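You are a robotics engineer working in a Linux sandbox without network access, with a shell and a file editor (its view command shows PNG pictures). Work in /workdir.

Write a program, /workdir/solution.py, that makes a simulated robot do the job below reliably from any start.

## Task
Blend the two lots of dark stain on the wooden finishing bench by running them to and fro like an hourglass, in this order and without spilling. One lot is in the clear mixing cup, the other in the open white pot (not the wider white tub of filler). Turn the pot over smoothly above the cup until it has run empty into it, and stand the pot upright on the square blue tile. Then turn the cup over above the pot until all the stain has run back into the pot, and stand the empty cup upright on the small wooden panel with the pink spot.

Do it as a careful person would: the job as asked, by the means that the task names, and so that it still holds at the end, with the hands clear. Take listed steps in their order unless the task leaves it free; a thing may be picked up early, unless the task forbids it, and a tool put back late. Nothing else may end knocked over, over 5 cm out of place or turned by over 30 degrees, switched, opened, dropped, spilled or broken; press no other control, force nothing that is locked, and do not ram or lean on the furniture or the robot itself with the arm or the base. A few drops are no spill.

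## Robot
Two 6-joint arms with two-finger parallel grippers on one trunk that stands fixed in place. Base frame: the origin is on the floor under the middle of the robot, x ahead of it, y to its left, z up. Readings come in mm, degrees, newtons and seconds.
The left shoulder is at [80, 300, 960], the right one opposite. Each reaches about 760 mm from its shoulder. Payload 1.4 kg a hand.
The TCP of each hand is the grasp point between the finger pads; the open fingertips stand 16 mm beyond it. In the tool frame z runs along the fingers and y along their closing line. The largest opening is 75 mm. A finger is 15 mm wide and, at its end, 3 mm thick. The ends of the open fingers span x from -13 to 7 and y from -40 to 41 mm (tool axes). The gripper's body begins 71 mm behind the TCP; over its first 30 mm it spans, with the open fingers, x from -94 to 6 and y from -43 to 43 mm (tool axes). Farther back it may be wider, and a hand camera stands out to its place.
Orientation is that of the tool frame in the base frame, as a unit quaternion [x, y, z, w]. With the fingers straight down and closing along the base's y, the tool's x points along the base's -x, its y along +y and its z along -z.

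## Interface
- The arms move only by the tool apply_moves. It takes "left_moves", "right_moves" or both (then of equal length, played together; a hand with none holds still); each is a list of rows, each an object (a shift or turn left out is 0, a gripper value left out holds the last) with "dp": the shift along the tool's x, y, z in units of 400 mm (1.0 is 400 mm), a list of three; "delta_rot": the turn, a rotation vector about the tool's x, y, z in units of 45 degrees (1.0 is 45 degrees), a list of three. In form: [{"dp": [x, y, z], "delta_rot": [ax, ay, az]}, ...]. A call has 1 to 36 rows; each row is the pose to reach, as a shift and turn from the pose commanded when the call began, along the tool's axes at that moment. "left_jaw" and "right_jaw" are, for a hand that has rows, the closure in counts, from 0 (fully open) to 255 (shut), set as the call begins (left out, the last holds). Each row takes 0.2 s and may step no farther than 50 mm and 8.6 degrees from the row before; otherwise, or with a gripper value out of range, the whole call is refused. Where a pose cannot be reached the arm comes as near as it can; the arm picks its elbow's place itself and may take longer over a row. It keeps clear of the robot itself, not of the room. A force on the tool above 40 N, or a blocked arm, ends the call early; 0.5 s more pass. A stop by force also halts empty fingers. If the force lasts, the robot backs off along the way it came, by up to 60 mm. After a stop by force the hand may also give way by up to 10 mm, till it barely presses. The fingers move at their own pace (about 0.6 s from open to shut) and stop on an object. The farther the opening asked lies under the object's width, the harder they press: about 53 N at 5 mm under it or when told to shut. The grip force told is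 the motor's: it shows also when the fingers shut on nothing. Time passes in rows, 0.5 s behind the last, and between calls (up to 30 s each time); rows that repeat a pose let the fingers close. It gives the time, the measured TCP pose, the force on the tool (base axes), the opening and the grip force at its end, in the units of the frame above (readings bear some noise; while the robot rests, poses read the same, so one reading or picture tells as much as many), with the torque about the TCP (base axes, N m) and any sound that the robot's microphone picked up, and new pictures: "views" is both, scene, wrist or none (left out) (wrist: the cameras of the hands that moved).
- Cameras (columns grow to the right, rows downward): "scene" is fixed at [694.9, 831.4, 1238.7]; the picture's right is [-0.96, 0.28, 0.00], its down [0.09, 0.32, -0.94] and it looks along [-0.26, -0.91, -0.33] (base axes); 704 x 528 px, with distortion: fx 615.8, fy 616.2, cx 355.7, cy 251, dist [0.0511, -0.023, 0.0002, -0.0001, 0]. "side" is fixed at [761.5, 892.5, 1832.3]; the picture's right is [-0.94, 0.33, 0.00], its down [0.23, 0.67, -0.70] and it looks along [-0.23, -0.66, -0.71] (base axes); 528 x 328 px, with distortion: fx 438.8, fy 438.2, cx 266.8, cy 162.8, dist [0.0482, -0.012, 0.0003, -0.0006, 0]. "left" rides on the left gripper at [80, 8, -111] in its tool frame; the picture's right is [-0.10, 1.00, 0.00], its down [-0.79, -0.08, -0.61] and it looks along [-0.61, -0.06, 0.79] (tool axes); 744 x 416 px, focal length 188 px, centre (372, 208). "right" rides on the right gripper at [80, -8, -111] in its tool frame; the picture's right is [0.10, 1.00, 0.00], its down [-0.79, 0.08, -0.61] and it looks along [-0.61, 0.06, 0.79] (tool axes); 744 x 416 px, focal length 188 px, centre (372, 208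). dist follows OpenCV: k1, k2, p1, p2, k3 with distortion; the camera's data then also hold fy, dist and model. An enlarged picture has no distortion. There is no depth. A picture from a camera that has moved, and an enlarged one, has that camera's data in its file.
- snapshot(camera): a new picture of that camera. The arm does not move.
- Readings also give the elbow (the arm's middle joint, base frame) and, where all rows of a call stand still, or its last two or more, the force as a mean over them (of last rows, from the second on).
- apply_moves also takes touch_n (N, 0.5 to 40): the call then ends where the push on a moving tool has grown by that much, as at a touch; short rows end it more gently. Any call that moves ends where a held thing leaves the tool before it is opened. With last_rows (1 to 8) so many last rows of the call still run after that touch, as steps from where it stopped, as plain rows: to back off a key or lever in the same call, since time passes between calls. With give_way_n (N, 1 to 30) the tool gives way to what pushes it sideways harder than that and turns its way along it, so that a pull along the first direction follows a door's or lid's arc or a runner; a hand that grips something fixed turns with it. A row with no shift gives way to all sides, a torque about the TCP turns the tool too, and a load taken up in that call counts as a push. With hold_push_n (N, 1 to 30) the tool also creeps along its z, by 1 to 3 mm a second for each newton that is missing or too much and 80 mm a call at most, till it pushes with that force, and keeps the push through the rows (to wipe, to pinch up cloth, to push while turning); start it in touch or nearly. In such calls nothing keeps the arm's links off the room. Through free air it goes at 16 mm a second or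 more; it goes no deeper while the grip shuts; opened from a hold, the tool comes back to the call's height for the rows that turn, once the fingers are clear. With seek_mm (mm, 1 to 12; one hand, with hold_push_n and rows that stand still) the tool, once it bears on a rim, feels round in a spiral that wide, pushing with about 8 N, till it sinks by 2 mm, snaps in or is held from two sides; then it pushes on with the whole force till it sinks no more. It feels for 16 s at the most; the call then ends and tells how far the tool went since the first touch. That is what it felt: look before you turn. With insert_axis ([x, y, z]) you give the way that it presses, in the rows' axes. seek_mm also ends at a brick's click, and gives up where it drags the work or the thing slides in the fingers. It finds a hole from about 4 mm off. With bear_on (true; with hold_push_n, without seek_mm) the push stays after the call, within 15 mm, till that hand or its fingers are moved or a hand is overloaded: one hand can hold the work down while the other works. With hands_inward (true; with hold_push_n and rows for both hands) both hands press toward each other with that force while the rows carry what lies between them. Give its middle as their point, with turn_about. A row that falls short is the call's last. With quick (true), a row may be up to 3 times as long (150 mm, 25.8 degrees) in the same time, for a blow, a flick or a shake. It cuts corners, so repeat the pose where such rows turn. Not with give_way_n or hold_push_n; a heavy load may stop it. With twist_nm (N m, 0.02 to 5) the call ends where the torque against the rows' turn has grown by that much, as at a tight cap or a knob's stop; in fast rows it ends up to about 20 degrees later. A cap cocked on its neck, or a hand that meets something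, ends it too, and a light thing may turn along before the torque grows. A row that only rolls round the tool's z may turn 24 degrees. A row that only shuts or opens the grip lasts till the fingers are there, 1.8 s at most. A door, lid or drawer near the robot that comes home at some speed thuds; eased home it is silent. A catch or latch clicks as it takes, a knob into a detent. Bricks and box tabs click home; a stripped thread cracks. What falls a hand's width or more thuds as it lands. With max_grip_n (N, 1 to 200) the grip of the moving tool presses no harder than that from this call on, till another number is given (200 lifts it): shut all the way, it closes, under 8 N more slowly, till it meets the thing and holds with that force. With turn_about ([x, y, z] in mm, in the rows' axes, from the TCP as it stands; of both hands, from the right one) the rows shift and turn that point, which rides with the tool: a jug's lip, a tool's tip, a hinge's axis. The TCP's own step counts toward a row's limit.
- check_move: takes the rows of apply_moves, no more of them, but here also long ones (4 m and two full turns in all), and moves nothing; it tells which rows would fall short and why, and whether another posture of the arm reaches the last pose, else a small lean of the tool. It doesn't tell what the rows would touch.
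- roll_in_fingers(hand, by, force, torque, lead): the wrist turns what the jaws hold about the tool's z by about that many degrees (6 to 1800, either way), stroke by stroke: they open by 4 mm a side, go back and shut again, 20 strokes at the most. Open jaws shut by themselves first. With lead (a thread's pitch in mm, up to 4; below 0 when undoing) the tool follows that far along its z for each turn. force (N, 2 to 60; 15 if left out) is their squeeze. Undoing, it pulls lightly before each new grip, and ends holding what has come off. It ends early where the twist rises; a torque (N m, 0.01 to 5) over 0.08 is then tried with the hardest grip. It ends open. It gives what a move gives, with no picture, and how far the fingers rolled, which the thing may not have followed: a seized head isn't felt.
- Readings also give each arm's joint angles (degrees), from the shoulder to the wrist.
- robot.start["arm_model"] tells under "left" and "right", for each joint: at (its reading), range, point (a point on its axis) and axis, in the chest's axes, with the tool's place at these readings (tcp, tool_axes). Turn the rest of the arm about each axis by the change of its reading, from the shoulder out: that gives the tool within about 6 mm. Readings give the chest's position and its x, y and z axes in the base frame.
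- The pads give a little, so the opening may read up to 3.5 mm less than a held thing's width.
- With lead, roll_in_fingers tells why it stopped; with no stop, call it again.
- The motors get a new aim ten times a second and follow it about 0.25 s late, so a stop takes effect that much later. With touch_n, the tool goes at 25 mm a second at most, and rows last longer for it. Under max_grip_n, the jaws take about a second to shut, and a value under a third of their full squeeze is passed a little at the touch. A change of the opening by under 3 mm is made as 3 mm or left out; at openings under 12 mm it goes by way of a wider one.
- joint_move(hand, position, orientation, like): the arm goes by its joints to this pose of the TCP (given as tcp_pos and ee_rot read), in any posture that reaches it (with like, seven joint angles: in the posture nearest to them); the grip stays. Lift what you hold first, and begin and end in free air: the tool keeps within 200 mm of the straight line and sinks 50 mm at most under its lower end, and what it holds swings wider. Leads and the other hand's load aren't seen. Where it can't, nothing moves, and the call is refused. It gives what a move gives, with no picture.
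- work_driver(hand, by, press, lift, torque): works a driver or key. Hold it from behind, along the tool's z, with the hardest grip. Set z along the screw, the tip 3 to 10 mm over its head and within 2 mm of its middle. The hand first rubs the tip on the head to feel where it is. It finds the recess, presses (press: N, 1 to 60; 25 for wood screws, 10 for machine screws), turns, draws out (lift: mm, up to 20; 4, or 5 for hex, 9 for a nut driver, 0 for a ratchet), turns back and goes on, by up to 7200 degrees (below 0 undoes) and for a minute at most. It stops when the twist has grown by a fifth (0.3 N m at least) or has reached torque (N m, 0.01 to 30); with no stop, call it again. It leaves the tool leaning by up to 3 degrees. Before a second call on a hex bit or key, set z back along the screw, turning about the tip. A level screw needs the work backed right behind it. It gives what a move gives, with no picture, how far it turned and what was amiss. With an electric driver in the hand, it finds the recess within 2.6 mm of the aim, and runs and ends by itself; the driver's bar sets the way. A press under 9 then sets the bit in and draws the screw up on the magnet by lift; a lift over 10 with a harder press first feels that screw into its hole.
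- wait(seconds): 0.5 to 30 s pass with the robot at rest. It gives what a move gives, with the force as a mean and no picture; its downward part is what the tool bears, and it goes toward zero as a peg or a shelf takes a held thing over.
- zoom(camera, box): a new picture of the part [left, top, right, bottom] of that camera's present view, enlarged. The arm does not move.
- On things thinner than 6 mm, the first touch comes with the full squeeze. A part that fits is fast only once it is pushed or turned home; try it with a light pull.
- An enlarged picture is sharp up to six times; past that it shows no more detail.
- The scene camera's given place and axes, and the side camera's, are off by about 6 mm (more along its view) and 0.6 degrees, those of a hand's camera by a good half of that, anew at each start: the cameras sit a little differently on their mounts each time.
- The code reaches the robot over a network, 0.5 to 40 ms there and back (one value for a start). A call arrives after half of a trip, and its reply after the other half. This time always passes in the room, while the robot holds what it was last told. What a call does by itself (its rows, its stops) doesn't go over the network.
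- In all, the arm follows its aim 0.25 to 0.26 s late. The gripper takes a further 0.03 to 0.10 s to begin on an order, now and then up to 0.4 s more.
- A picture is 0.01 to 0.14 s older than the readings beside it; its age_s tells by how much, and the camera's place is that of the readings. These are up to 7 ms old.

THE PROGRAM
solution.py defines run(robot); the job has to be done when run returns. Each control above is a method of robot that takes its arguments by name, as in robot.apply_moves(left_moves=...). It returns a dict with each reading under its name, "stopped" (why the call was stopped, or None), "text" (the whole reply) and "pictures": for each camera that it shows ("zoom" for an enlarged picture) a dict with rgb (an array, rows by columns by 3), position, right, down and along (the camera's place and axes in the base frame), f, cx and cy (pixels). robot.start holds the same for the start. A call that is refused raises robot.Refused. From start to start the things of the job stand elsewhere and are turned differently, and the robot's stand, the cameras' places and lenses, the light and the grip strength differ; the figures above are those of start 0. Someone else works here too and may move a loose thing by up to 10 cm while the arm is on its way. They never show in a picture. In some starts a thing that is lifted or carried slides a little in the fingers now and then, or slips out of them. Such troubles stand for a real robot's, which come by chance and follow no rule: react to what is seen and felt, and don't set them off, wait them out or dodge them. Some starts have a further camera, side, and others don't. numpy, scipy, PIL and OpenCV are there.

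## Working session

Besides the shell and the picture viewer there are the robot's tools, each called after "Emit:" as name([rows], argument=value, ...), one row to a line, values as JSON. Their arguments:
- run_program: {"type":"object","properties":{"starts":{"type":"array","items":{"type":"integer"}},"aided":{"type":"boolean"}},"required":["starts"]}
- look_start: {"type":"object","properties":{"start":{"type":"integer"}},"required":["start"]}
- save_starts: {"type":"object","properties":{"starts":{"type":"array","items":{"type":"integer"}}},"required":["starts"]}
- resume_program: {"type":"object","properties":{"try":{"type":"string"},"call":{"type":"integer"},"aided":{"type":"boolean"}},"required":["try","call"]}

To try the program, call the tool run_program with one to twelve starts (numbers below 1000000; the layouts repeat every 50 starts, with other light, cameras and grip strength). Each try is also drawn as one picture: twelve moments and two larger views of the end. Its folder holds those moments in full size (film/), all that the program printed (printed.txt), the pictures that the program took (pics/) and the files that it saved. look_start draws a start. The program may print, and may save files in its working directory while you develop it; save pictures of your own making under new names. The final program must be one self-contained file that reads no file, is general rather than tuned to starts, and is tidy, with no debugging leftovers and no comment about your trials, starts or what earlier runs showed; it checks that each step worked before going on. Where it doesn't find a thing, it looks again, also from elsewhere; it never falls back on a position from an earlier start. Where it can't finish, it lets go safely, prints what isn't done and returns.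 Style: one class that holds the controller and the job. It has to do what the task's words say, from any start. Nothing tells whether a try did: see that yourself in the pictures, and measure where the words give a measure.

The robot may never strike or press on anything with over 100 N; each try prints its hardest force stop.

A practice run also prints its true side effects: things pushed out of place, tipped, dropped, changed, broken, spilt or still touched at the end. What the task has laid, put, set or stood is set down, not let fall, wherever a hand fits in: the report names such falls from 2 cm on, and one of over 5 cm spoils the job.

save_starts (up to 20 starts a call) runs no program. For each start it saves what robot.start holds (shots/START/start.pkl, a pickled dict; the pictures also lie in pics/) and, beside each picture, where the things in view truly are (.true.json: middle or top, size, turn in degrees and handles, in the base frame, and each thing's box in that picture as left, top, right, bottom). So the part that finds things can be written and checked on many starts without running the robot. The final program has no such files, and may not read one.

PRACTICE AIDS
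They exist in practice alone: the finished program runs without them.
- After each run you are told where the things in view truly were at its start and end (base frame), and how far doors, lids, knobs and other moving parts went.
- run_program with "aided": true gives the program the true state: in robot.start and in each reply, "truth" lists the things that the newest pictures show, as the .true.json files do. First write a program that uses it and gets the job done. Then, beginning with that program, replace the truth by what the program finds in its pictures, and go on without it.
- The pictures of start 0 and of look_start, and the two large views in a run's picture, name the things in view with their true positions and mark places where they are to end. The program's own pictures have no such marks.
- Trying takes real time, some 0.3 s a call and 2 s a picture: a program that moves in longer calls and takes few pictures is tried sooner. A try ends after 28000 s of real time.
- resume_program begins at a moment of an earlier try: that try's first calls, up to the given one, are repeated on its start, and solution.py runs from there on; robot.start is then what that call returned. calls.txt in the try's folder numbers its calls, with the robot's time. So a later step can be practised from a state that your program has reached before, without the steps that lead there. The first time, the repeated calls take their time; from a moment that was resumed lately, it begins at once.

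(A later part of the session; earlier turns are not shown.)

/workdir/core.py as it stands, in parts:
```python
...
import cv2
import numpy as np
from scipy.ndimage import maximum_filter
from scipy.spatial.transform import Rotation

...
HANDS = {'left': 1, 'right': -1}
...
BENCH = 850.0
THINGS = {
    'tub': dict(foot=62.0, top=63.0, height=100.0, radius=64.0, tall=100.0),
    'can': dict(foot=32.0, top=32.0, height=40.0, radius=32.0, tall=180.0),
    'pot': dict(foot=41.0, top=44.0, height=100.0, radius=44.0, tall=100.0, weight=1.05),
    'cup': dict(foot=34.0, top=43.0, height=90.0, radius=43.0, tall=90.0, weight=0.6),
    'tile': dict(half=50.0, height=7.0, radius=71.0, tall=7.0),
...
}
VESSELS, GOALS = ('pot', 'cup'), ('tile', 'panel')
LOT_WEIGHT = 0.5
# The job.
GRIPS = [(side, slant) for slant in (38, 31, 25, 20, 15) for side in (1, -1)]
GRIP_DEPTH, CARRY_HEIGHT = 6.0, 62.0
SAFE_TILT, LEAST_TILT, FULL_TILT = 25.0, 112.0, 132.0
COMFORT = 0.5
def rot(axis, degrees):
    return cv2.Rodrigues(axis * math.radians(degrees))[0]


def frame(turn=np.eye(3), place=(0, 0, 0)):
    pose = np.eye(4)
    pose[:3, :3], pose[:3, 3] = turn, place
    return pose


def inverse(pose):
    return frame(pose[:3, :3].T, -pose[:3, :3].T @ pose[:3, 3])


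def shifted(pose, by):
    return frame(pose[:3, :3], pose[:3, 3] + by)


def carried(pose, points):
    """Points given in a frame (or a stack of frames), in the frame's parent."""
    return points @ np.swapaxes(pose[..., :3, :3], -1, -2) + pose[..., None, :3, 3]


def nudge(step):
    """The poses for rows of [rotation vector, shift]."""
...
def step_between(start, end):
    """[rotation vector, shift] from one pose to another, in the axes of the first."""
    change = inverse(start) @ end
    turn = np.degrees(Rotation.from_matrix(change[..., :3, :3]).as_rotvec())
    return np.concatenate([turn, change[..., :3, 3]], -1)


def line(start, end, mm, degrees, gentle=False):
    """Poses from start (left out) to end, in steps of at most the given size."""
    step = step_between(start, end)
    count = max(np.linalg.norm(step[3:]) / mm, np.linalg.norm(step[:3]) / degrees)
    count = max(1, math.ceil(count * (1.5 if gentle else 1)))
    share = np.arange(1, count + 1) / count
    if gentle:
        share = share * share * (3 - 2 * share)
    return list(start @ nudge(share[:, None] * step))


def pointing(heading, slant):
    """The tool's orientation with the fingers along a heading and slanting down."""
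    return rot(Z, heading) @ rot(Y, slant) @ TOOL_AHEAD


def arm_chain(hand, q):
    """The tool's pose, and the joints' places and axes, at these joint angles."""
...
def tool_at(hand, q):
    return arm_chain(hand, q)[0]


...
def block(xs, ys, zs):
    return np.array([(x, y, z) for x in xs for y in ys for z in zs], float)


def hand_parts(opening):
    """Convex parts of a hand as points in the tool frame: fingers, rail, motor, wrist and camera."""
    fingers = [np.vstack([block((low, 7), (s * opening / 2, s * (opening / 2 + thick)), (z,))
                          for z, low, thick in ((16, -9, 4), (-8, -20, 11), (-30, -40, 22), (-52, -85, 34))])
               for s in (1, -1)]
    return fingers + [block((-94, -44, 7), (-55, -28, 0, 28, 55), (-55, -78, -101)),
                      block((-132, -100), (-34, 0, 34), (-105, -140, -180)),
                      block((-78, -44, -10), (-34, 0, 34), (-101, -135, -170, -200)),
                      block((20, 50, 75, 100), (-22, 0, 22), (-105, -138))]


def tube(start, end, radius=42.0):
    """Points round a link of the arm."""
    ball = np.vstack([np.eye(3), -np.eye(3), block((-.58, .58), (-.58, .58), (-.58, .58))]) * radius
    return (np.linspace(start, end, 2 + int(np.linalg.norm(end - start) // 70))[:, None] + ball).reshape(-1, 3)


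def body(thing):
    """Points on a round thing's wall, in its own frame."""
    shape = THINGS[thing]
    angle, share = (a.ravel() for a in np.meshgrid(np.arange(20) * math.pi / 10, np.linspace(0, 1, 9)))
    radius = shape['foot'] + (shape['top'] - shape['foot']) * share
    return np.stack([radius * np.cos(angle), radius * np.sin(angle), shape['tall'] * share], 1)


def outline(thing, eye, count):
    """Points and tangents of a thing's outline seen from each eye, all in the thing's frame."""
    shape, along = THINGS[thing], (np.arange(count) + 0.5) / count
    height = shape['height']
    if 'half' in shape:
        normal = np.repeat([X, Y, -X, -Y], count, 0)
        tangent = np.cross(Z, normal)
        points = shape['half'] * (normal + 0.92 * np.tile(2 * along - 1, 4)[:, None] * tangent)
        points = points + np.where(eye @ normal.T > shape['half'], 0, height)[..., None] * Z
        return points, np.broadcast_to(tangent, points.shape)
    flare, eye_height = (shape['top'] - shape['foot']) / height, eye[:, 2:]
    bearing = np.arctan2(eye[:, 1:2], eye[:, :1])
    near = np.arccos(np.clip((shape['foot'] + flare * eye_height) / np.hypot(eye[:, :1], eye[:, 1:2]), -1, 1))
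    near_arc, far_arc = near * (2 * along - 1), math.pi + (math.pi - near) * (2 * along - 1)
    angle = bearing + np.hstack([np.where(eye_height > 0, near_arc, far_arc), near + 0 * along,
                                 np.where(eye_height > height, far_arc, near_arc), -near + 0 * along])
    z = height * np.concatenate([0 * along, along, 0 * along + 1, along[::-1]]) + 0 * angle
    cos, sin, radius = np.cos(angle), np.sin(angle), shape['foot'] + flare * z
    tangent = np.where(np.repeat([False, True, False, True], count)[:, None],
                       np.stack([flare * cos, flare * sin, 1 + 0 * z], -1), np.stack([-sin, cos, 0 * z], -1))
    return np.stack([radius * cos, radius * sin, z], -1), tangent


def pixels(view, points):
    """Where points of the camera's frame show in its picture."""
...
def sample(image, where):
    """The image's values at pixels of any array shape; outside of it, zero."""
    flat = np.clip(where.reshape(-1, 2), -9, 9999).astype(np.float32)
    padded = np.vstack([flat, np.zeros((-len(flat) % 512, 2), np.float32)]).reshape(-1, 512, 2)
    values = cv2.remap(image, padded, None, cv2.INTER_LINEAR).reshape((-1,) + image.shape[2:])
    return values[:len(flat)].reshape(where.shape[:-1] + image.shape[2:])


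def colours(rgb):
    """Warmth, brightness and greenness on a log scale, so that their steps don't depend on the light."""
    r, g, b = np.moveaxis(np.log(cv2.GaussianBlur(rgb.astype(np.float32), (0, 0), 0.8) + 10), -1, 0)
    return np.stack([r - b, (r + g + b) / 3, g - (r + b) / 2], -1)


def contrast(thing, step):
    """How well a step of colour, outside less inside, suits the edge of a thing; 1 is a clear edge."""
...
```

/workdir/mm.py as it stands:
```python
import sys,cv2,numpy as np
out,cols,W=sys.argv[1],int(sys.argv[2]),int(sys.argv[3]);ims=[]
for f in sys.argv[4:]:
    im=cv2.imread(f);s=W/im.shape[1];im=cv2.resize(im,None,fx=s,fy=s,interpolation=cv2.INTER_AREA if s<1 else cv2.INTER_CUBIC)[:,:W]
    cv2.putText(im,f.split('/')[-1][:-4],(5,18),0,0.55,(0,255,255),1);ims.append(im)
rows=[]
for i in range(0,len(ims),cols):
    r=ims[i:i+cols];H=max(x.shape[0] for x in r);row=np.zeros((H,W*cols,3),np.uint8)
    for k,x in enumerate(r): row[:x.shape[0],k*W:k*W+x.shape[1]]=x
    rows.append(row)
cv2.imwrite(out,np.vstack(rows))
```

```bash
cd /workdir && python3 - <<'E'
s=open('core.py').read()
s=s.replace('''def inverse(pose):
    return frame(pose[:3, :3].T, -pose[:3, :3].T @ pose[:3, 3])


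''','').replace('inverse(start) @ end','inv(start) @ end').replace('import numpy as np\n','import numpy as np\nfrom numpy.linalg import inv, norm\n').replace('np.linalg.norm','norm')
s=s.replace("SAFE_TILT, LEAST_TILT, FULL_TILT = 25.0, 112.0, 132.0","SAFE_TILT, LEAST_TILT, FULL_TILT = 24.0, 106.0, 130.0")
s=s.replace("GRIPS = [(side, slant) for slant in (38, 31, 25, 20, 15) for side in (1, -1)]","GRIPS = [(side, slant) for slant in (32, 26, 20, 15) for side in (1, -1)]")
s+='''

def contour(view, thing, poses, count):
    """For poses of a thing in a camera's frame: its outline's points, their pixels, outward normals,
    pixels per mm, and whether each is in sight."""
    points, tangents = outline(thing, inv(poses)[:, :3, 3], count)
    ahead = carried(poses, points)
    where = pixels(view, ahead)
    run = pixels(view, carried(poses, points + tangents)) - where
    normal = run[..., ::-1] * (1, -1) / (norm(run, axis=-1, keepdims=True) + 1e-9)
    normal *= np.sign((normal * (where - where.mean(1, keepdims=True))).sum(-1, keepdims=True))
    in_sight = (ahead[..., 2] > 40) & (sample(view['free'][thing], where) > norm(ahead, axis=-1) - 20)
    return points, where, normal, view['f'] / np.maximum(ahead[..., 2], 40), in_sight


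def match(view, thing, poses, slack):
    """How well a picture shows a thing at each pose, give or take slack: 1 clearly, 0 hidden, below 0 not."""
    _, where, normal, scale, in_sight = contour(view, thing, poses, 6)
    gap = np.maximum(1.5, slack * scale)[..., None] * normal
    edge = np.clip(contrast(thing, sample(view['colours'], where + gap) - sample(view['colours'], where - gap)), 0, 1)
    return ((edge - 0.35) * in_sight).mean(1) / 0.65


def edges(view, thing, where, normal, reach):
    """How far along each normal, within reach pixels, the picture has the thing's edge, and how clear that is."""
    steps = np.linspace(-1, 1, 25)
    offsets, half = reach[:, None] * steps, np.maximum(1.0, reach / 7)[:, None]
    outer, inner = (sample(view['colours'], where[:, None] + (offsets + side)[..., None] * normal[:, None])
                    for side in (half, -half))
    edge = np.maximum(contrast(thing, outer - inner), 0).reshape(4, -1, len(steps))
    edge = (edge + (edge[:, np.r_[0, :edge.shape[1] - 1]] + edge[:, np.r_[1:edge.shape[1], -1]]) / 2) / 2
    edge = edge.reshape(offsets.shape)
    best = (np.sqrt(edge) * np.exp(-steps ** 2 / 2)).argmax(1)[:, None]
    peak, middle = np.take_along_axis(edge, best, 1), np.take_along_axis(offsets, best, 1)
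    weight = np.maximum(edge - 0.6 * peak, 1e-9) * (np.abs(offsets - middle) <= 1.5 * half)
    return (weight * offsets).sum(1) / weight.sum(1), np.minimum(peak[:, 0], 1)


def cover(free, view, points):
    """Enter a convex body, given in the camera's frame, in a map of how far each pixel sees."""
    points = points[points[:, 2] > 12]
    if len(points) > 3:
        hull = cv2.convexHull(np.clip(pixels(view, points), -4000, 4000).astype(np.int32))
        mask = cv2.fillConvexPoly(np.zeros(free.shape, np.uint8), hull, 1)
        cv2.polylines(mask, [hull], True, 1, 5)
        np.minimum(free, norm(points, axis=1).min(), out=free, where=mask > 0)


def seat_for(vessel, side, slant):
    """A vessel's pose in the tool frame when its left (side 1) or right wall is pinched at a slant."""
    shape = THINGS[vessel]
    flare = math.degrees(math.atan2(shape['top'] - shape['foot'], shape['height']))
    return inv(frame(rot(X, -side * flare) @ pointing(0, slant),
                     (4, side * (shape['top'] - 3), shape['height'] - GRIP_DEPTH)))


def side_of(seat):
    return -1 if seat[1, 3] > 0 else 1


def lifted(pose, height=CARRY_HEIGHT):
    """An upright vessel's pose raised, and drawn back so far that the arm needn't stretch for it."""
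    return shifted(pose, height * (Z - 0.35 * pose[:3, 0]))


def pouring(vessel, side, mouth, heading, spin, short, tilt):
    """A vessel's pose at a tilt, with its lip over another's mouth and its wall clear of that rim."""
    shape, share = THINGS[vessel], min(1.0, tilt / 120)
    tipped = rot(Z, heading) @ rot(X, side * tilt)
    lip = tipped @ (0, -side * shape['top'], shape['height'])
    place = mouth - lip + rot(Z, heading) @ (-short * max(0.0, 1 - tilt / 45), side * (22 - 10 * share), 0)
    wall = carried(frame(tipped, place), body(vessel))
    lowest = wall[norm(wall[:, :2] - mouth[:2], axis=1) < 58, 2].min()
    return frame(tipped @ rot(Z, side * spin * share), place + Z * max(24.0, 17 + mouth[2] - lowest))


class StainBlender:
    """Drives the robot, keeps track of the things on the bench, and does the job."""

    def __init__(self, robot):
        self.robot, self.readings = robot, robot.start
        self.cameras = list(robot.start['pictures'])
        self.random = np.random.default_rng(0)

        self.command = {hand: self.read_pose(hand) for hand in HANDS}
        self.sliding = {hand: np.zeros(6) for hand in HANDS}  # the way each joint last went
        self.trailing = {hand: np.zeros(6) for hand in HANDS}  # what friction and load don't explain
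        self.parked = set()
        self.held = self.holder = self.seat = None
        self.lots = {'pot': 1, 'cup': 1}

        spreads = {hand: (1.0, 1.3, 1.3, 1.8, 1.6, 2.5) for hand in HANDS}
        for camera in self.cameras:
            spreads[camera, 'mount'] = (0.4, 0.4, 0.4, 2, 2, 3) if camera in HANDS else (0.6, 0.6, 0.6, 5, 5, 9)
        spreads.update({thing: (15, 15, 10) for thing in THINGS}, seat=(1,) * 6)
        ends = np.cumsum([len(spread) for spread in spreads.values()])
        self.at = {name: slice(end - len(spreads[name]), end) for name, end in zip(spreads, ends)}
        self.state = np.zeros(ends[-1])
        self.doubt = np.diag(np.concatenate(list(spreads.values())) ** 2.0)
        self.level = {}   # the height of each known thing's foot
        self.shown = {}   # how clearly the last pictures showed each
        self.views = []

    # Where things are.

    def read_pose(self, hand):
        return frame(Rotation.from_quat(self.readings[hand + '_ee_rot']).as_matrix(), self.readings[hand + '_tcp_pos'])

    def joints(self, hand):
        return np.delete(self.readings[hand + '_joint angles'], 2)

    def tool(self, hand):
        return tool_at(hand, self.joints(hand) + self.state[self.at[hand]])

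    def seat_now(self):
        """The held vessel's pose in the tool frame, with its x turned to the fingers."""
        seat = nudge(self.state[self.at['seat']]) @ self.seat
        across = np.cross(seat[:3, 2], Z)
        across /= norm(across)
        return frame(np.stack([np.cross(across, seat[:3, 2]), across, seat[:3, 2]], 1), seat[:3, 3])

    def place_of(self, thing):
        if thing == self.held:
            return (self.tool(self.holder) @ self.seat_now())[:3, 3]
        return np.append(self.state[self.at[thing]][:2], self.level[thing])

    def top_of(self, thing):
        return np.append(self.place_of(thing)[:2], THINGS[thing]['tall'] + (BENCH if thing in GOALS else self.level[thing]))

    def level_at(self, thing, place):
        """The height of a thing's foot if it stood at this place."""
        if thing in VESSELS:
            for goal in GOALS:
                if goal in self.level and norm(place[:2] - self.place_of(goal)[:2]) < 55:
                    return self.top_of(goal)[2]
        return BENCH + (THINGS[thing]['tall'] if thing == 'panel' else 0)

    def reset(self, name, value, spread):
        """Start the filter's entry afresh."""
        at = self.at[name]
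        self.state[at], self.doubt[at, :], self.doubt[:, at] = value, 0, 0
        self.loosen(name, spread)

    def loosen(self, name, spread):
        self.doubt[self.at[name], self.at[name]] += np.diag(np.square(spread))

    def poses(self, states):
        """The poses of all cameras and known things for each of these states of the filter."""
        tools = {hand: np.array([tool_at(hand, self.joints(hand) + offsets) for offsets in states[:, self.at[hand]]])
                 for hand in HANDS}
        poses = {}
        for view in self.views:
            name, pose = view['name'], view['pose']
            if name in HANDS:
                pose = tools[name] @ inv(tool_at(name, self.joints(name))) @ pose
            poses[name] = pose @ nudge(states[:, self.at[name, 'mount']])
        for thing, level in self.level.items():
            x, y, turn = states[:, self.at[thing]].T
            poses[thing] = nudge(np.stack([0 * x, 0 * x, turn, x, y, 0 * x + level], 1))
        if self.held:
            poses[self.held] = tools[self.holder] @ nudge(states[:, self.at['seat']]) @ self.seat
        return poses

    # Seeing.

    def look(self):
        """Take pictures with all cameras and bring the filter up to date."""
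        self.readings = self.robot.wait(seconds=0.5)
        self.views = []
        for name in self.cameras:
            picture = self.robot.snapshot(camera=name)['pictures'][name]
            axes = np.stack([picture['right'], picture['down'], picture['along']], 1)
            self.views.append(dict(picture, name=name, colours=colours(picture['rgb']), free={},
                                   pose=frame(Rotation.from_matrix(axes).as_matrix(), picture['position'])))
        self.take_in()

    def take_in(self):
        for hand in HANDS:
            self.loosen(hand, (0.15, 0.2, 0.2, 0.3, 0.25, 0.3))
        for thing in self.level:
            self.loosen(thing, (1, 1, 1))
        self.loosen('seat', (2.5, 2.5, 2.5, 2, 1, 2))
        slack = {view['name']: 10 if self.level else 45 if view['name'] in HANDS else 15 for view in self.views}
        self.mask_arms()
        for thing in THINGS:
            self.mask_things(thing)
            if thing != self.held:
                self.search(thing, slack)
        for thing in self.level:
            self.mask_things(thing)
        self.fit()

    def mask_arms(self):
        """Note for each picture how far each pixel sees past the arms."""
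        poses, parts = self.poses(self.state[None]), []
        for hand in HANDS:
            tool, places, _ = arm_chain(hand, self.joints(hand) + self.state[self.at[hand]])
            parts += [(hand, carried(tool, part)) for part in hand_parts(self.readings[hand + '_width'])[:-1]]
            parts += [(hand, tube(places[k], places[k + 1])) for k in (1, 2, 3)]
        for view in self.views:
            free = np.zeros(view['rgb'].shape[:2], np.float32)
            free[3:-3, 3:-3] = 1e4
            for _, points in parts:
                cover(free, view, carried(inv(poses[view['name']][0]), points))
            view['past arms'] = free

    def mask_things(self, thing):
        """Note for each picture how far each pixel sees past the arms and past all tall things but this one."""
        poses = self.poses(self.state[None])
        for view in self.views:
            view['free'][thing] = free = view['past arms'].copy()
            for other in self.level:
                if other != thing and other not in GOALS:
                    cover(free, view, carried(inv(poses[view['name']][0]) @ poses[other][0], body(other)))

    def scan(self, thing, slack, middle, reach):
        """Where the pictures together show a thing best within reach of a place, and how clearly."""
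        pitch, poses = 7.0, self.poses(self.state[None])
        turns = np.arange(0, 90, 15) if thing == 'tile' else [0]
        grid = np.stack(np.meshgrid(*(m + pitch * np.arange(-(r // pitch), r // pitch + 1) for m, r in zip(middle, reach)),
                                    turns, indexing='ij'), -1)
        x, y, turn = grid.reshape(-1, 3).T
        level = np.full(len(x), self.level_at(thing, np.zeros(2)))
        total = np.zeros(grid.shape[:3])
        for other in self.level:
            if other in (thing, self.held):
                continue
            apart = np.hypot(x - self.place_of(other)[0], y - self.place_of(other)[1])
            if thing in VESSELS and other in GOALS:
                level[apart < 55] = self.top_of(other)[2]
            elif not (thing in GOALS and other in VESSELS):
                total -= 9 * (apart < 65).reshape(total.shape)
        candidates = nudge(np.stack([0 * x, 0 * x, turn, x, y, level], 1))
        for view in self.views:
            score = np.concatenate([match(view, thing, inv(poses[view['name']][0]) @ batch, 6.0)
                                    for batch in np.array_split(candidates, 1 + len(x) // 8000)]).reshape(total.shape)
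            size = 2 * int(slack[view['name']] // pitch) + 1
            total += 0.9 * maximum_filter(score, (size, size, 1)) + 0.1 * score
        return grid.reshape(-1, 3)[total.argmax()], total.max()

    def search(self, thing, slack):
        """Find a thing that is unknown, or no longer where it was."""
        needed = 0.6
        if thing in self.level:
            was = self.place_of(thing)[:2]
            needed = max(needed, 1.15 * self.scan(thing, slack, was, (7, 7))[1] + 0.15)
            place, clear = self.scan(thing, slack, was, (140, 140))
            if norm(place[:2] - was) < 12:
                return
        else:
            place, clear = self.scan(thing, slack, (640, 60), (220, 520))
        if clear > needed:
            self.reset(thing, place, (12, 12, 8))
            self.level[thing] = self.level_at(thing, place)

    def align(self, view, thing, relative):
        """The pose, among those that the filter allows, at which one picture shows a thing best."""
        slope = step_between(relative[0], relative[1:]) / 0.01
        root = np.linalg.cholesky(slope.T @ self.doubt @ slope + 1e-4 * np.eye(6))
        best = np.zeros(6)
        for count, spread, slack in ((700, 1.4, 7.0), (250, 0.5, 4.0), (150, 0.2, 2.0)):
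            tries = best + spread * self.random.normal(size=(count, 6)) * np.linspace(0, 1, count)[:, None] ** 0.3
            score = match(view, thing, relative[0] @ nudge(tries @ root.T), slack)
            k = (score - 0.004 * (tries ** 2).sum(1)).argmax()
            best = tries[k]
        return relative[:1] @ nudge(root @ best), score[k]

    def fit(self):
        """Update the filter by the outlines in all pictures."""
        prior, sureness = self.state.copy(), inv(self.doubt)
        probes = np.vstack([0 * prior, 0.01 * np.eye(len(prior))])
        poses, pairs = self.poses(prior + probes), []
        for view in self.views:
            for thing in self.level:
                seed, score = self.align(view, thing, inv(poses[view['name']]) @ poses[thing])
                if score > 0.04 or (thing, view['name']) == (self.held, self.holder):
                    pairs.append((view, thing, seed))
        for turn, reach_mm in enumerate((3, 3, 3, 4, 3, 2.5, 2)):
            normal_matrix, pull = sureness.copy(), sureness @ (prior - self.state)
            for view, thing, seed in pairs:
                relative = inv(poses[view['name']]) @ poses[thing]
                points, where, normal, scale, in_sight = (a[0] for a in contour(view, thing, seed if turn < 3 else relative[:1], 12))
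                reach = 1.0 + reach_mm * scale
                offset, clear = edges(view, thing, where, normal, reach)
                along = ((pixels(view, carried(relative, points)) - where) * normal).sum(-1)
                miss, slope = offset - along[0], (along[1:] - along[0]).T / 0.01
                weight = in_sight * clear / (4 * (0.2 + (0.7 * scale) ** 2))
                if turn:
                    weight = weight / (1 + (miss / (reach * (0.4 if turn > 2 else 1.0))) ** 2)
                normal_matrix += slope.T @ (weight[:, None] * slope)
                pull += slope.T @ (weight * miss)
            self.state += np.linalg.solve(normal_matrix, pull)
            poses = self.poses(self.state + probes)
        self.doubt = inv(normal_matrix)
        self.shown = {thing: sum(match(view, thing, inv(poses[view['name']][:1]) @ poses[thing][:1], 3.0)[0]
                                 for view in self.views) for thing in self.level}
'''
open('core.py','w').write(s)
E
cat > dv.py <<'E'
# offline helpers
import sys,pickle,glob,time,json
sys.path.insert(0,'/workdir')
from core import *
import core
np.set_printoptions(precision=1,suppress=True,linewidth=190)
NAME={'pot':'stain pot','cup':'mixing cup','tub':'filler tub','can':'spray can','panel':'filled panel','tile':'wall tile'}
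class Fake:
    def __init__(s,r,pics): s.start=dict(r,pictures=pics);s.r=r;s.p=pics
    def wait(s,seconds): return s.r
    def snapshot(s,camera): return {'pictures':{camera:s.p[camera]}}
def overlay(b,size=(744,420)):
    poses=b.poses(b.state[None]);ims=[]
    for v in b.views:
        im=v['rgb'][...,::-1].copy();m=v['past arms']<9000;im[m]=(im[m]*.7+(50,0,0)).astype(np.uint8)
        for t in b.level:
            _,w,n,sc,vis=contour(v,t,inv(poses[v['name']])@poses[t],12)
            for p,ok in zip(w[0],vis[0]):
                if np.abs(p).max()<3000: cv2.circle(im,(int(p[0]*16),int(p[1]*16)),12,(0,255,0) if ok else (0,0,255),-1,cv2.LINE_AA,4)
        ims.append(im)
    ims=[i for v,i in sorted(zip([v['name'] for v in b.views],ims),key=lambda a:a[0])]
    out=np.zeros((416+528,744*2,3),np.uint8)
    for k,im in enumerate(ims):
        im=im[:528,:744];out[416*(k//2):416*(k//2)+im.shape[0],744*(k%2):744*(k%2)+im.shape[1]]=im
    return out
E
cat > t1.py <<'E'
from dv import *
for f in sorted(glob.glob(sys.argv[1]+'/survey.pkl')):
    r,pics,T=pickle.load(open(f,'rb'));b=StainBlender(Fake(r,pics));t=time.time();b.look()
    print(f[9:-11].ljust(8),'%.1fs'%(time.time()-t),' '.join('%s %s %.1f'%(k,(b.place_of(k)[:2]-T[NAME[k]]['centre'][:2]).round().astype(int),b.shown[k]) if k in b.level else k+' NONE' for k in THINGS))
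    cv2.imwrite('v/o_%s.png'%f[9:-11],overlay(b))
E
python3 t1.py 'runs/009*'
```

```text
start10  2.5s tub [ -76 -434] -0.4 can [-24  -8] 1.0 pot [248 187] 0.8 cup [-144 -397] 0.2 tile [-10   0] -0.3 panel [ 264 -611] 1.8
start11  2.4s tub [-2 -2] 1.9 can [-3 -1] 1.3 pot [-2  2] 2.6 cup [-5 -3] 1.2 tile [-4  3] 1.3 panel [-4  0] 1.8
start14  2.6s tub [3 6] 0.4 can [-3 -1] 1.6 pot [0 3] 1.6 cup [-133  -86] -0.3 tile [0 4] 1.0 panel [3 3] 1.6
start16  2.7s tub [-2 -1] 1.8 can [-6 -7] 1.7 pot [-5  1] 2.3 cup [-4  1] 1.6 tile [-7  1] 1.5 panel [-3  1] 2.7
start19  2.8s tub [0 1] 1.6 can [  3 -22] 1.6 pot [ 1 -1] 2.0 cup [1 0] 1.4 tile [-1 -2] 1.5 panel [-1  1] 1.6
start2   2.4s tub [ 3 -2] 1.9 can [  7 -13] 2.4 pot [ -6 -20] -0.5 cup [ 4 -1] 1.5 tile [ 3 -5] 2.8 panel [ 152 -606] 1.8
start24  2.5s tub [ 226 -463] 0.3 can [ 3 -7] 1.9 pot [ 2 -2] 1.3 cup [1 0] 1.5 tile [ 1 -4] 1.7 panel [-1  3] 2.0
start26  2.8s tub [-3 -5] 1.5 can [ -7 -15] 1.8 pot [-7 -5] 1.7 cup [-5 -3] 2.1 tile [-9 -4] 1.9 panel [-5 -2] 1.9
start27  2.6s tub [-1  7] 1.7 can [-1  0] 1.7 pot [-1  7] 1.8 cup [-3  8] 1.6 tile [-2  7] 1.7 panel [-1  8] 1.7
start29  2.7s tub [-9 -6] 2.0 can [ 1 -2] 1.3 pot [-5  2] 2.0 cup [-184 -224] 0.7 tile [-1  0] 1.7 panel [-7 -3] 1.9
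start6   2.7s tub [1 3] 1.8 can [  1 -14] 1.4 pot [ 1 -2] 2.4 cup [3 2] 2.5 tile [ 1 -1] 1.7 panel [0 1] 2.3
start9   2.8s tub [10  1] 1.6 can [ 10 -10] 2.2 pot [ 9 -5] 1.7 cup [10 -4] 2.0 tile [10 -3] 1.8 panel [ 129 -578] 1.5
```

```bash
cd /workdir && cat > t2.py <<'E'
from dv import *
np.set_printoptions(precision=2)
def truth(s):
    L=pickle.load(open('layouts.pkl','rb'))[s%50];return {t['name']:t for t in L}
def setup(r,pics,T):
    b=StainBlender(Fake(r,pics));b.take_in=lambda:None;b.look()
    for k in THINGS:
        t=T[NAME[k]];b.reset(k,[*t['centre'][:2],t['yaw']],(.5,.5,.5));b.level[k]=BENCH+(18 if k=='panel' else 0)
    b.mask_arms()
    for k in THINGS: b.mask_things(k)
    return b
if __name__=='__main__':
  S={}
  for s in range(60):
    st=pickle.load(open(f'shots/{s}/start.pkl','rb'));b=setup(st,st['pictures'],truth(s));b.fit();b.mask_arms()
    for k in THINGS: b.mask_things(k)
    P=b.poses(b.state[None])
    for v in b.views:
        C=inv(P[v['name']][0]);g=carried(C,block(np.arange(540,760,10),np.arange(-300,300,10),(BENCH,)));w=pixels(v,g);ok=(g[:,2]>40)&(sample(v['free']['tile'],w)>9000)
        if ok.sum()<100: continue
        wood=np.median(sample(v['colours'],w)[ok],0);S.setdefault(('wood',v['name'] in HANDS),[]).append(wood)
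        for k in THINGS:
            rel=C@P[k];_,w,n,sc,vis=contour(v,k,rel,6)
            if vis.mean()<.9: continue
            c=w.mean(1,keepdims=True);ins=sample(v['colours'],c+(w-c)*.85 if k in('pot','tub') else c+(w-c)*.55)[0]
            S.setdefault((k,v['name'] in HANDS),[]).append(np.median(ins,0)-wood)
            if k=='cup': S.setdefault(('liq',v['name'] in HANDS),[]).append(sample(v['colours'],pixels(v,carried(rel[0],np.array([[0,0,6.]]))))[0]-wood)
  for k in sorted(S):
    a=np.array(S[k]);print(k,len(a),*[np.percentile(a[:,i],[0,5,50,95,100]) for i in range(3)])
E
python3 t2.py
```

```text
('can', False) 54 [-1.15 -1.12 -1.04 -0.19 -0.14] [-0.97 -0.94 -0.76 -0.12  0.01] [-0.05 -0.05 -0.04 -0.01 -0.01]
('can', True) 1 [-0.87 -0.87 -0.87 -0.87 -0.87] [-0.83 -0.83 -0.83 -0.83 -0.83] [-0. -0. -0. -0. -0.]
('cup', False) 100 [-0.3  -0.25 -0.09 -0.03 -0.01] [-2.52 -2.43 -0.62 -0.08  0.01] [-0.06 -0.02 -0.01 -0.    0.  ]
('cup', True) 12 [-0.15 -0.14 -0.13 -0.11 -0.1 ] [-0.23 -0.22 -0.08 -0.02 -0.  ] [-0.02 -0.02 -0.01  0.    0.  ]
('liq', False) 100 [-0.37 -0.32 -0.2  -0.03 -0.01] [-2.56 -2.5  -1.   -0.78 -0.4 ] [-0.09 -0.07 -0.02  0.01  0.05]
('liq', True) 12 [-0.34 -0.34 -0.33 -0.11  0.01] [-0.7  -0.67 -0.4  -0.24 -0.19] [-0.03 -0.03 -0.02  0.01  0.02]
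('panel', False) 88 [-0.12 -0.09 -0.04 -0.01  0.  ] [-0.46 -0.14 -0.    0.18  0.28] [-0.22 -0.22 -0.21 -0.17 -0.13]
('panel', True) 17 [-0.11 -0.09 -0.06  0.06  0.07] [-0.3  -0.25  0.15  0.28  0.31] [-0.18 -0.18 -0.03  0.    0.01]
('pot', False) 80 [-0.27 -0.26 -0.21 -0.13 -0.12] [-2.4  -0.97 -0.1   0.14  0.17] [-0.04 -0.02 -0.01 -0.    0.  ]
('pot', True) 42 [-0.27 -0.27 -0.23 -0.11 -0.06] [-0.1   0.    0.14  0.23  0.24] [-0.02 -0.02 -0.01  0.01  0.02]
('tile', False) 54 [-0.49 -0.49 -0.47 -0.25 -0.22] [0.11 0.15 0.2  0.56 0.65] [-0.05 -0.05 -0.04 -0.02 -0.02]
('tile', True) 23 [-0.49 -0.49 -0.47 -0.33 -0.15] [0.18 0.19 0.2  0.22 0.23] [-0.05 -0.05 -0.05 -0.02 -0.01]
('tub', False) 44 [-0.24 -0.23 -0.17 -0.15 -0.14] [-0.22 -0.16 -0.06  0.19  0.28] [-0.02 -0.02 -0.01 -0.   -0.  ]
('wood', False) 120 [0.17 0.21 0.28 0.36 0.51] [4.69 4.84 4.96 5.09 5.16] [0.   0.01 0.03 0.04 0.05]
('wood', True) 116 [-0.2   0.06  0.28  0.34  0.39] [4.79 4.82 4.98 5.12 5.21] [-0.01 -0.    0.03  0.05  0.06]
```

```bash
cd /workdir && python3 - <<'E'
s=open('core.py').read()
s=s.replace('''VESSELS, GOALS =''','''# Their colours against the bench's wood: least and most warmth, brightness and greenness.
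WHITE = ((-0.34, -0.5, -0.06), (-0.11, 0.6, 0.05))
TINTS = {'tub': WHITE, 'pot': WHITE, 'can': ((-2, -2, -0.2), (-0.7, 0, 0.1)), 'cup': ((-0.4, -4, -0.1), (0, 0.05, 0.05)),
         'tile': ((-0.6, -0.2, -0.1), (-0.25, 0.8, 0.03)), 'panel': ((-0.2, -0.5, -0.4), (0.08, 0.4, -0.11))}
VESSELS, GOALS =''')
s=s.replace('''def match(view, thing, poses, slack):''','''def match(view, thing, poses, slack, wood=None):''')
s=s.replace('''    edge = np.clip(contrast(thing, sample(view['colours'], where + gap) - sample(view['colours'], where - gap)), 0, 1)
''','''    inner = sample(view['colours'], where - gap)
    edge = np.clip(contrast(thing, sample(view['colours'], where + gap) - inner), 0, 1)
    if wood is not None:
        tint = inner - wood
        edge *= np.maximum(0, 1 - norm((tint - np.clip(tint, *TINTS[thing])) / (0.1, 0.5, 0.06), axis=-1))
''')
s=s.replace("@ batch, 6.0)","@ batch, 5.0, self.wood.get(view['name']))")
s=s.replace('''        self.views = []

    # Where''','''        self.wood = {}    # the bench's colour in each camera
        self.views = []

    # Where''')
s=s.replace('''            view['past arms'] = free
''','''            view['past arms'] = free
            bench = carried(inv(poses[view['name']][0]), block(range(540, 760, 10), range(-300, 300, 10), (BENCH,)))
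            bench = pixels(view, bench[bench[:, 2] > 40])
            bench = bench[sample(free, bench) > 5e3] if len(bench) else bench
            if view['name'] not in self.wood and len(bench) > 200:
                self.wood[view['name']] = np.median(sample(view['colours'], bench), 0)
''')
open('core.py','w').write(s)
E
python3 t1.py 'runs/009*'
```

```text
start10  3.6s tub [-4 -1] 1.0 can [-4 -7] 2.0 pot [-4  1] 2.7 cup [-4 -1] 1.6 tile [-6 -2] 1.8 panel [-5  1] 2.2
start11  3.3s tub [-3 -3] 1.9 can [-4 -2] 1.3 pot [-3  0] 2.6 cup [-5 -4] 1.2 tile [-4  1] 1.3 panel [-4 -1] 1.8
start14  3.0s tub [2 2] 1.3 can [-3  0] 2.0 pot [-2  4] 2.6 cup [0 1] 1.2 tile [-1  4] 1.0 panel [-1  3] 1.2
start16  3.1s tub [-2 -2] 1.8 can [-6 -8] 1.7 pot [-4  0] 2.3 cup [-3 -1] 1.6 tile [-6  0] 1.5 panel [-3  0] 2.6
start19  3.2s tub [ 2 -4] 1.6 can [  6 -27] 1.6 pot [ 4 -5] 2.0 cup [-19   7] -0.4 tile [ 1 -6] 1.5 panel [ 2 -3] 1.7
start2   3.2s tub [-2  0] 2.0 can [  7 -12] 2.4 pot [-10 -18] -0.6 cup [1 1] 1.4 tile [ 0 -2] 2.7 panel [-2  0] 0.6
start24  3.3s tub [-1 -5] 1.4 can [ 6 -3] 1.8 pot [ 3 -4] 1.3 cup [ 2 -5] 1.6 tile [ 3 -5] 0.6 panel [ 0 -3] 1.9
start26  3.4s tub [-2 -5] 1.5 can [ -6 -15] 1.8 pot [-6 -5] 1.7 cup [-4 -3] 2.1 tile [-8 -4] 1.9 panel [-4 -2] 1.9
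start27  3.2s tub [-6  4] 1.7 can NONE pot [-6  5] 2.0 cup [-7  5] 1.7 tile [-7  3] 1.8 panel [-6  5] 1.7
start29  3.4s tub [-8 -4] 1.9 can [ 2 -4] 1.9 pot [-3  2] 2.0 cup [0 3] 0.6 tile [ 0 -2] 2.6 panel [-6 -2] 1.9
start6   3.5s tub [0 1] 1.8 can [  0 -16] 1.4 pot [ 0 -3] 2.3 cup [2 0] 2.5 tile [ 0 -2] 1.7 panel [0 0] 2.2
start9   3.2s tub [6 0] 1.7 can NONE pot [7 1] 1.8 cup [7 0] 2.0 tile NONE panel NONE
```

View /workdir/v/o_2.png

```text
The path /workdir/v/o_2.png does not exist. Please provide a valid path.
```

```bash
cd /workdir && ls v/o_*; python3 mm.py v/s.png 1 1400 v/o_start2.png v/o_start9.png
```

```text
v/o_start10.png
v/o_start11.png
v/o_start14.png
v/o_start16.png
v/o_start19.png
v/o_start2.png
v/o_start24.png
v/o_start26.png
v/o_start27.png
v/o_start29.png
v/o_start6.png
v/o_start9.png
```

View /workdir/v/s.png

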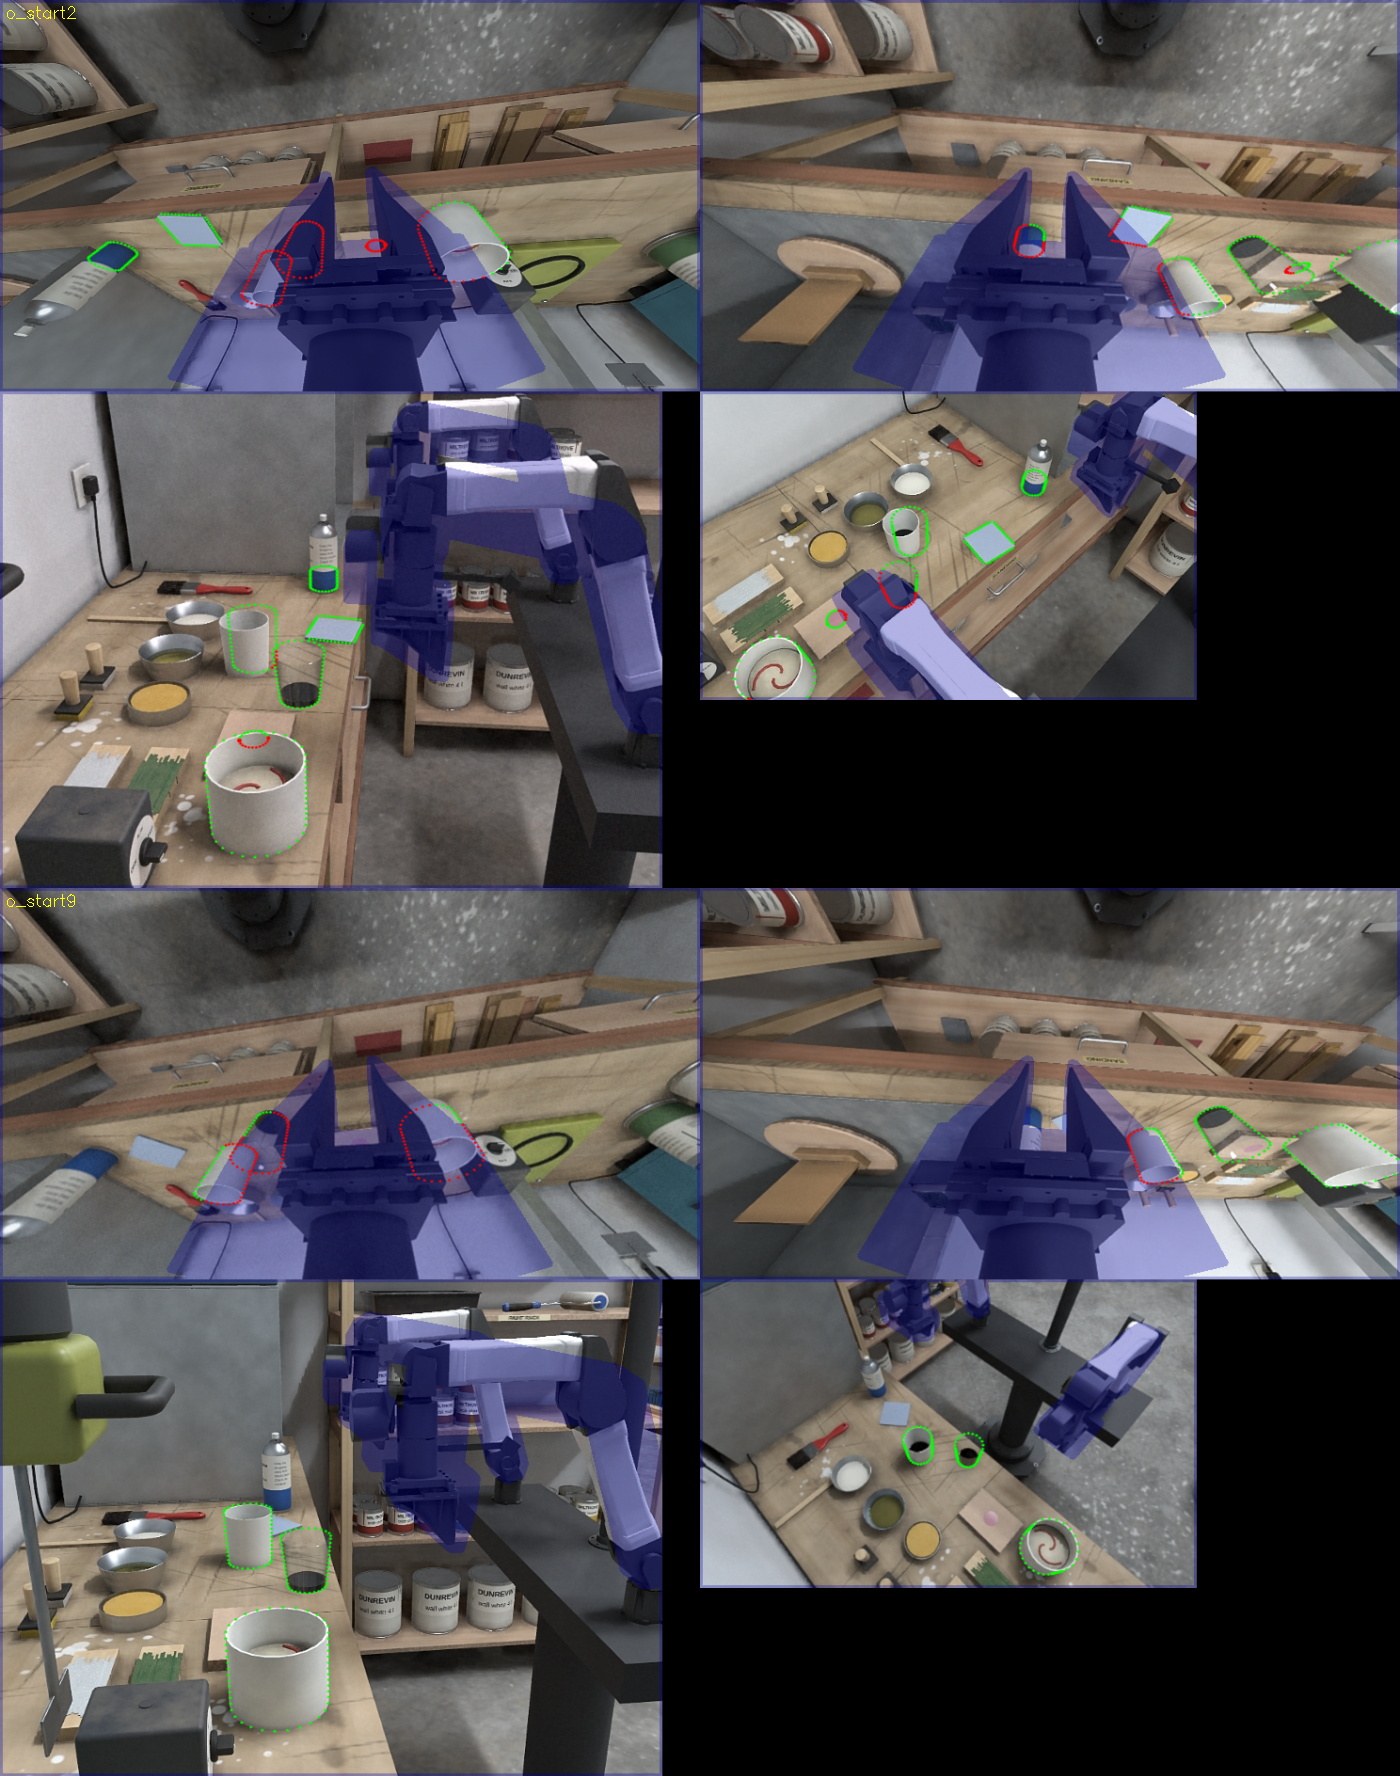

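```bash
cd /workdir && python3 - <<'E'
s=open('core.py').read()
s=s.replace("np.where(eye_height > height, far_arc, near_arc), -near + 0 * along])","np.where((eye_height > height) & (thing != 'can'), far_arc, near_arc), -near + 0 * along])")
s=s.replace("block((-94, -44, 7), (-55, -28, 0, 28, 55), (-55, -78, -101))","block((-94, -44, 6), (-45, -22, 0, 22, 45), (-55, -75, -95))")
s=s.replace("((16, -9, 4), (-8, -20, 11), (-30, -40, 22), (-52, -85, 34))","((16, -9, 3), (-8, -20, 9), (-30, -40, 19), (-52, -85, 30))")
open('core.py','w').write(s)
E
cat > t3.py <<'E'
from dv import *
from t2 import setup,truth
np.set_printoptions(precision=2)
for s in (9,2,27,19):
    r,pics,T=pickle.load(open(f'runs/009_start{s}/survey.pkl','rb'));b=setup(r,pics,T);b.fit();P=b.poses(b.state[None])
    print(s,b.wood)
    for k in THINGS:
        print('  ',k,[(v['name'],round(float(match(v,k,inv(P[v['name']])@P[k],5)[0]),2),round(float(match(v,k,inv(P[v['name']])@P[k],5,b.wood.get(v['name']))[0]),2)) for v in b.views])
E
python3 t3.py
```

```text
9 {'scene': array([0.18, 5.06, 0.02], dtype=float32), 'right': array([0.24, 5.11, 0.03], dtype=float32), 'left': array([0.28, 4.9 , 0.03], dtype=float32), 'side': array([0.2 , 4.97, 0.02], dtype=float32)}
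   tub [('scene', 0.86, 0.81), ('right', 0.49, 0.46), ('left', 0.33, 0.33), ('side', 0.6, 0.59)]
   can [('scene', 0.58, 0.51), ('right', 0.38, 0.32), ('left', 0.79, 0.78), ('side', 0.54, 0.01)]
   pot [('scene', 0.85, 0.82), ('right', 0.45, 0.43), ('left', 0.44, 0.44), ('side', 0.63, 0.63)]
   cup [('scene', 0.74, 0.6), ('right', 0.81, 0.78), ('left', 0.3, 0.29), ('side', 0.42, 0.16)]
   tile [('scene', 0.26, 0.23), ('right', 0.17, 0.17), ('left', 0.44, 0.34), ('side', 0.66, 0.66)]
   panel [('scene', 0.0, 0.0), ('right', 0.0, 0.0), ('left', 0.0, 0.0), ('side', 0.54, 0.54)]
2 {'scene': array([0.27, 5.04, 0.01], dtype=float32), 'right': array([0.25, 5.13, 0.03], dtype=float32), 'left': array([0.25, 4.97, 0.04], dtype=float32), 'side': array([0.27, 5.06, 0.04], dtype=float32)}
   tub [('scene', 0.92, 0.92), ('right', 0.28, 0.25), ('left', 0.52, 0.52), ('side', 0.57, 0.57)]
   can [('scene', 0.75, 0.75), ('right', 0.28, 0.22), ('left', 0.75, 0.75), ('side', 0.72, 0.37)]
   pot [('scene', 0.89, 0.89), ('right', 0.82, 0.77), ('left', 0.0, 0.0), ('side', 0.92, 0.92)]
   cup [('scene', 0.73, 0.73), ('right', 0.76, 0.75), ('left', 0.0, 0.0), ('side', 0.19, 0.19)]
   tile [('scene', 0.87, 0.8), ('right', 0.58, 0.58), ('left', 0.7, 0.58), ('side', 1.0, 1.0)]
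   panel [('scene', -0.09, -0.09), ('right', 0.33, 0.33), ('left', 0.0, 0.0), ('side', 0.58, 0.58)]
27 {'scene': array([0.34, 4.84, 0.02], dtype=float32), 'right': array([0.25, 4.84, 0.04], dtype=float32), 'left': array([0.34, 5.03, 0.04], dtype=float32), 'side': array([0.38, 4.88, 0.03], dtype=float32)}
   tub [('scene', 0.28, 0.28), ('right', 0.05, -0.0), ('left', 0.88, 0.88), ('side', 0.72, 0.72)]
   can [('scene', 0.74, 0.71), ('right', 0.36, 0.26), ('left', 0.58, 0.36), ('side', 0.02, -0.18)]
   pot [('scene', 0.79, 0.79), ('right', 0.65, 0.43), ('left', 0.58, 0.58), ('side', 0.67, 0.64)]
   cup [('scene', 0.71, 0.69), ('right', 0.74, 0.59), ('left', 0.0, 0.0), ('side', 0.58, 0.4)]
   tile [('scene', 0.37, 0.37), ('right', 0.07, 0.06), ('left', 0.91, 0.91), ('side', 0.88, 0.88)]
   panel [('scene', 1.0, 1.0), ('right', 0.0, 0.0), ('left', 0.0, 0.0), ('side', 0.89, 0.89)]
19 {'scene': array([0.25, 5.03, 0.02], dtype=float32), 'right': array([0.03, 5.02, 0.05], dtype=float32), 'left': array([0.06, 5.14, 0.02], dtype=float32), 'side': array([0.23, 5.08, 0.02], dtype=float32)}
   tub [('scene', 0.54, 0.54), ('right', 0.36, 0.3), ('left', 0.46, 0.15), ('side', 0.59, 0.58)]
   can [('scene', 0.74, 0.57), ('right', 0.0, 0.0), ('left', 0.79, 0.52), ('side', 0.0, 0.0)]
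   pot [('scene', 0.85, 0.84), ('right', 0.77, 0.64), ('left', 0.86, 0.2), ('side', 0.25, 0.18)]
   cup [('scene', 0.74, 0.72), ('right', 0.47, 0.38), ('left', 0.0, 0.0), ('side', 0.68, 0.55)]
   tile [('scene', 0.53, 0.52), ('right', 0.25, 0.25), ('left', 0.5, 0.18), ('side', 0.46, 0.42)]
   panel [('scene', 0.44, 0.43), ('right', 0.65, 0.65), ('left', 0.19, 0.09), ('side', 0.95, 0.95)]
```

```bash
cd /workdir && cat > t4.py <<'E'
from dv import *
np.set_printoptions(precision=2)
for s in map(int,sys.argv[1:]):
    r,pics,T=pickle.load(open(f'runs/009_start{s}/survey.pkl','rb'));b=StainBlender(Fake(r,pics))
    sc=b.scan;al=b.align
    def scan(t,*a): o=sc(t,*a);print(s,'scan',t,o[0][:2]-T[NAME[t]]['centre'][:2],round(o[1],2));return o
    def align(v,t,rel):
        o=al(v,t,rel);c=b.poses(b.state[None])[v['name']][0]
        if t in VESSELS: print('   align',t,v['name'],(c@o[0][0])[:3,3]-[*T[NAME[t]]['centre'][:2],850],round(o[1],2))
        return o
    b.scan=scan;b.align=align;b.look()
E
python3 t4.py 2 9 19
```

```text
2 scan tub [-5.  2.] 2.02
2 scan can [ 9. -2.] 1.43
2 scan pot [10. -9.] 2.07
2 scan cup [ 6. -4.] 1.45
2 scan tile [ -2. -15.] 2.23
2 scan panel [-10.   8.] 0.78
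   align pot scene [ 5.46 -5.16 11.26] 0.68
   align cup scene [ 2.64  1.35 14.01] 0.63
   align pot right [-9.65 10.74 12.57] 0.63
   align cup right [-7.18 13.88  9.15] 0.66
   align pot left [ -1.77 -29.26  34.34] 0.09
   align cup left [  1.44  34.07 -53.85] 0.14
   align pot side [ 2.25 -2.47  2.89] 0.81
   align cup side [ 5.1  -4.92 -1.03] 0.18
9 scan tub [ 5. -5.] 1.97
9 scan can [  9. -30.] 0.4
9 scan pot [ 5. -2.] 1.44
9 scan cup [  6. -17.] 1.6
9 scan tile [ 16. -21.] 0.49
9 scan panel [ 0. -6.] 0.49
   align pot scene [ 8.08  7.55 11.85] 0.63
   align cup scene [  8.11 -19.96  -1.01] 0.65
   align pot right [-10.13  -4.68 -15.25] 0.42
   align cup right [ -7.85  -1.61 -14.68] 0.71
   align pot left [33.75 -7.4  50.29] 0.35
   align cup left [27.95 -4.24 11.48] 0.31
   align pot side [ 0.25 -3.07  4.28] 0.56
   align cup side [ 0.57 -3.15  6.89] 0.4
19 scan tub [ 2. -4.] 1.26
19 scan can [ 16. -50.] 1.51
19 scan pot [7. 4.] 1.56
19 scan cup [ 8. -5.] 1.41
19 scan tile [-2. -6.] 1.55
19 scan panel [-2.  6.] 1.98
   align pot scene [13.32  0.14  8.13] 0.68
   align cup scene [11.57  4.18  8.34] 0.59
   align pot right [-0.59 -2.36  7.46] 0.49
   align cup right [5.6  4.   1.11] 0.42
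   align pot left [6.26 6.15 1.47] 0.65
   align cup left [-19.46 -65.19  31.97] 0.16
   align pot side [-7.8   8.   -8.03] 0.19
   align cup side [-1.77 -0.39  4.89] 0.59
```

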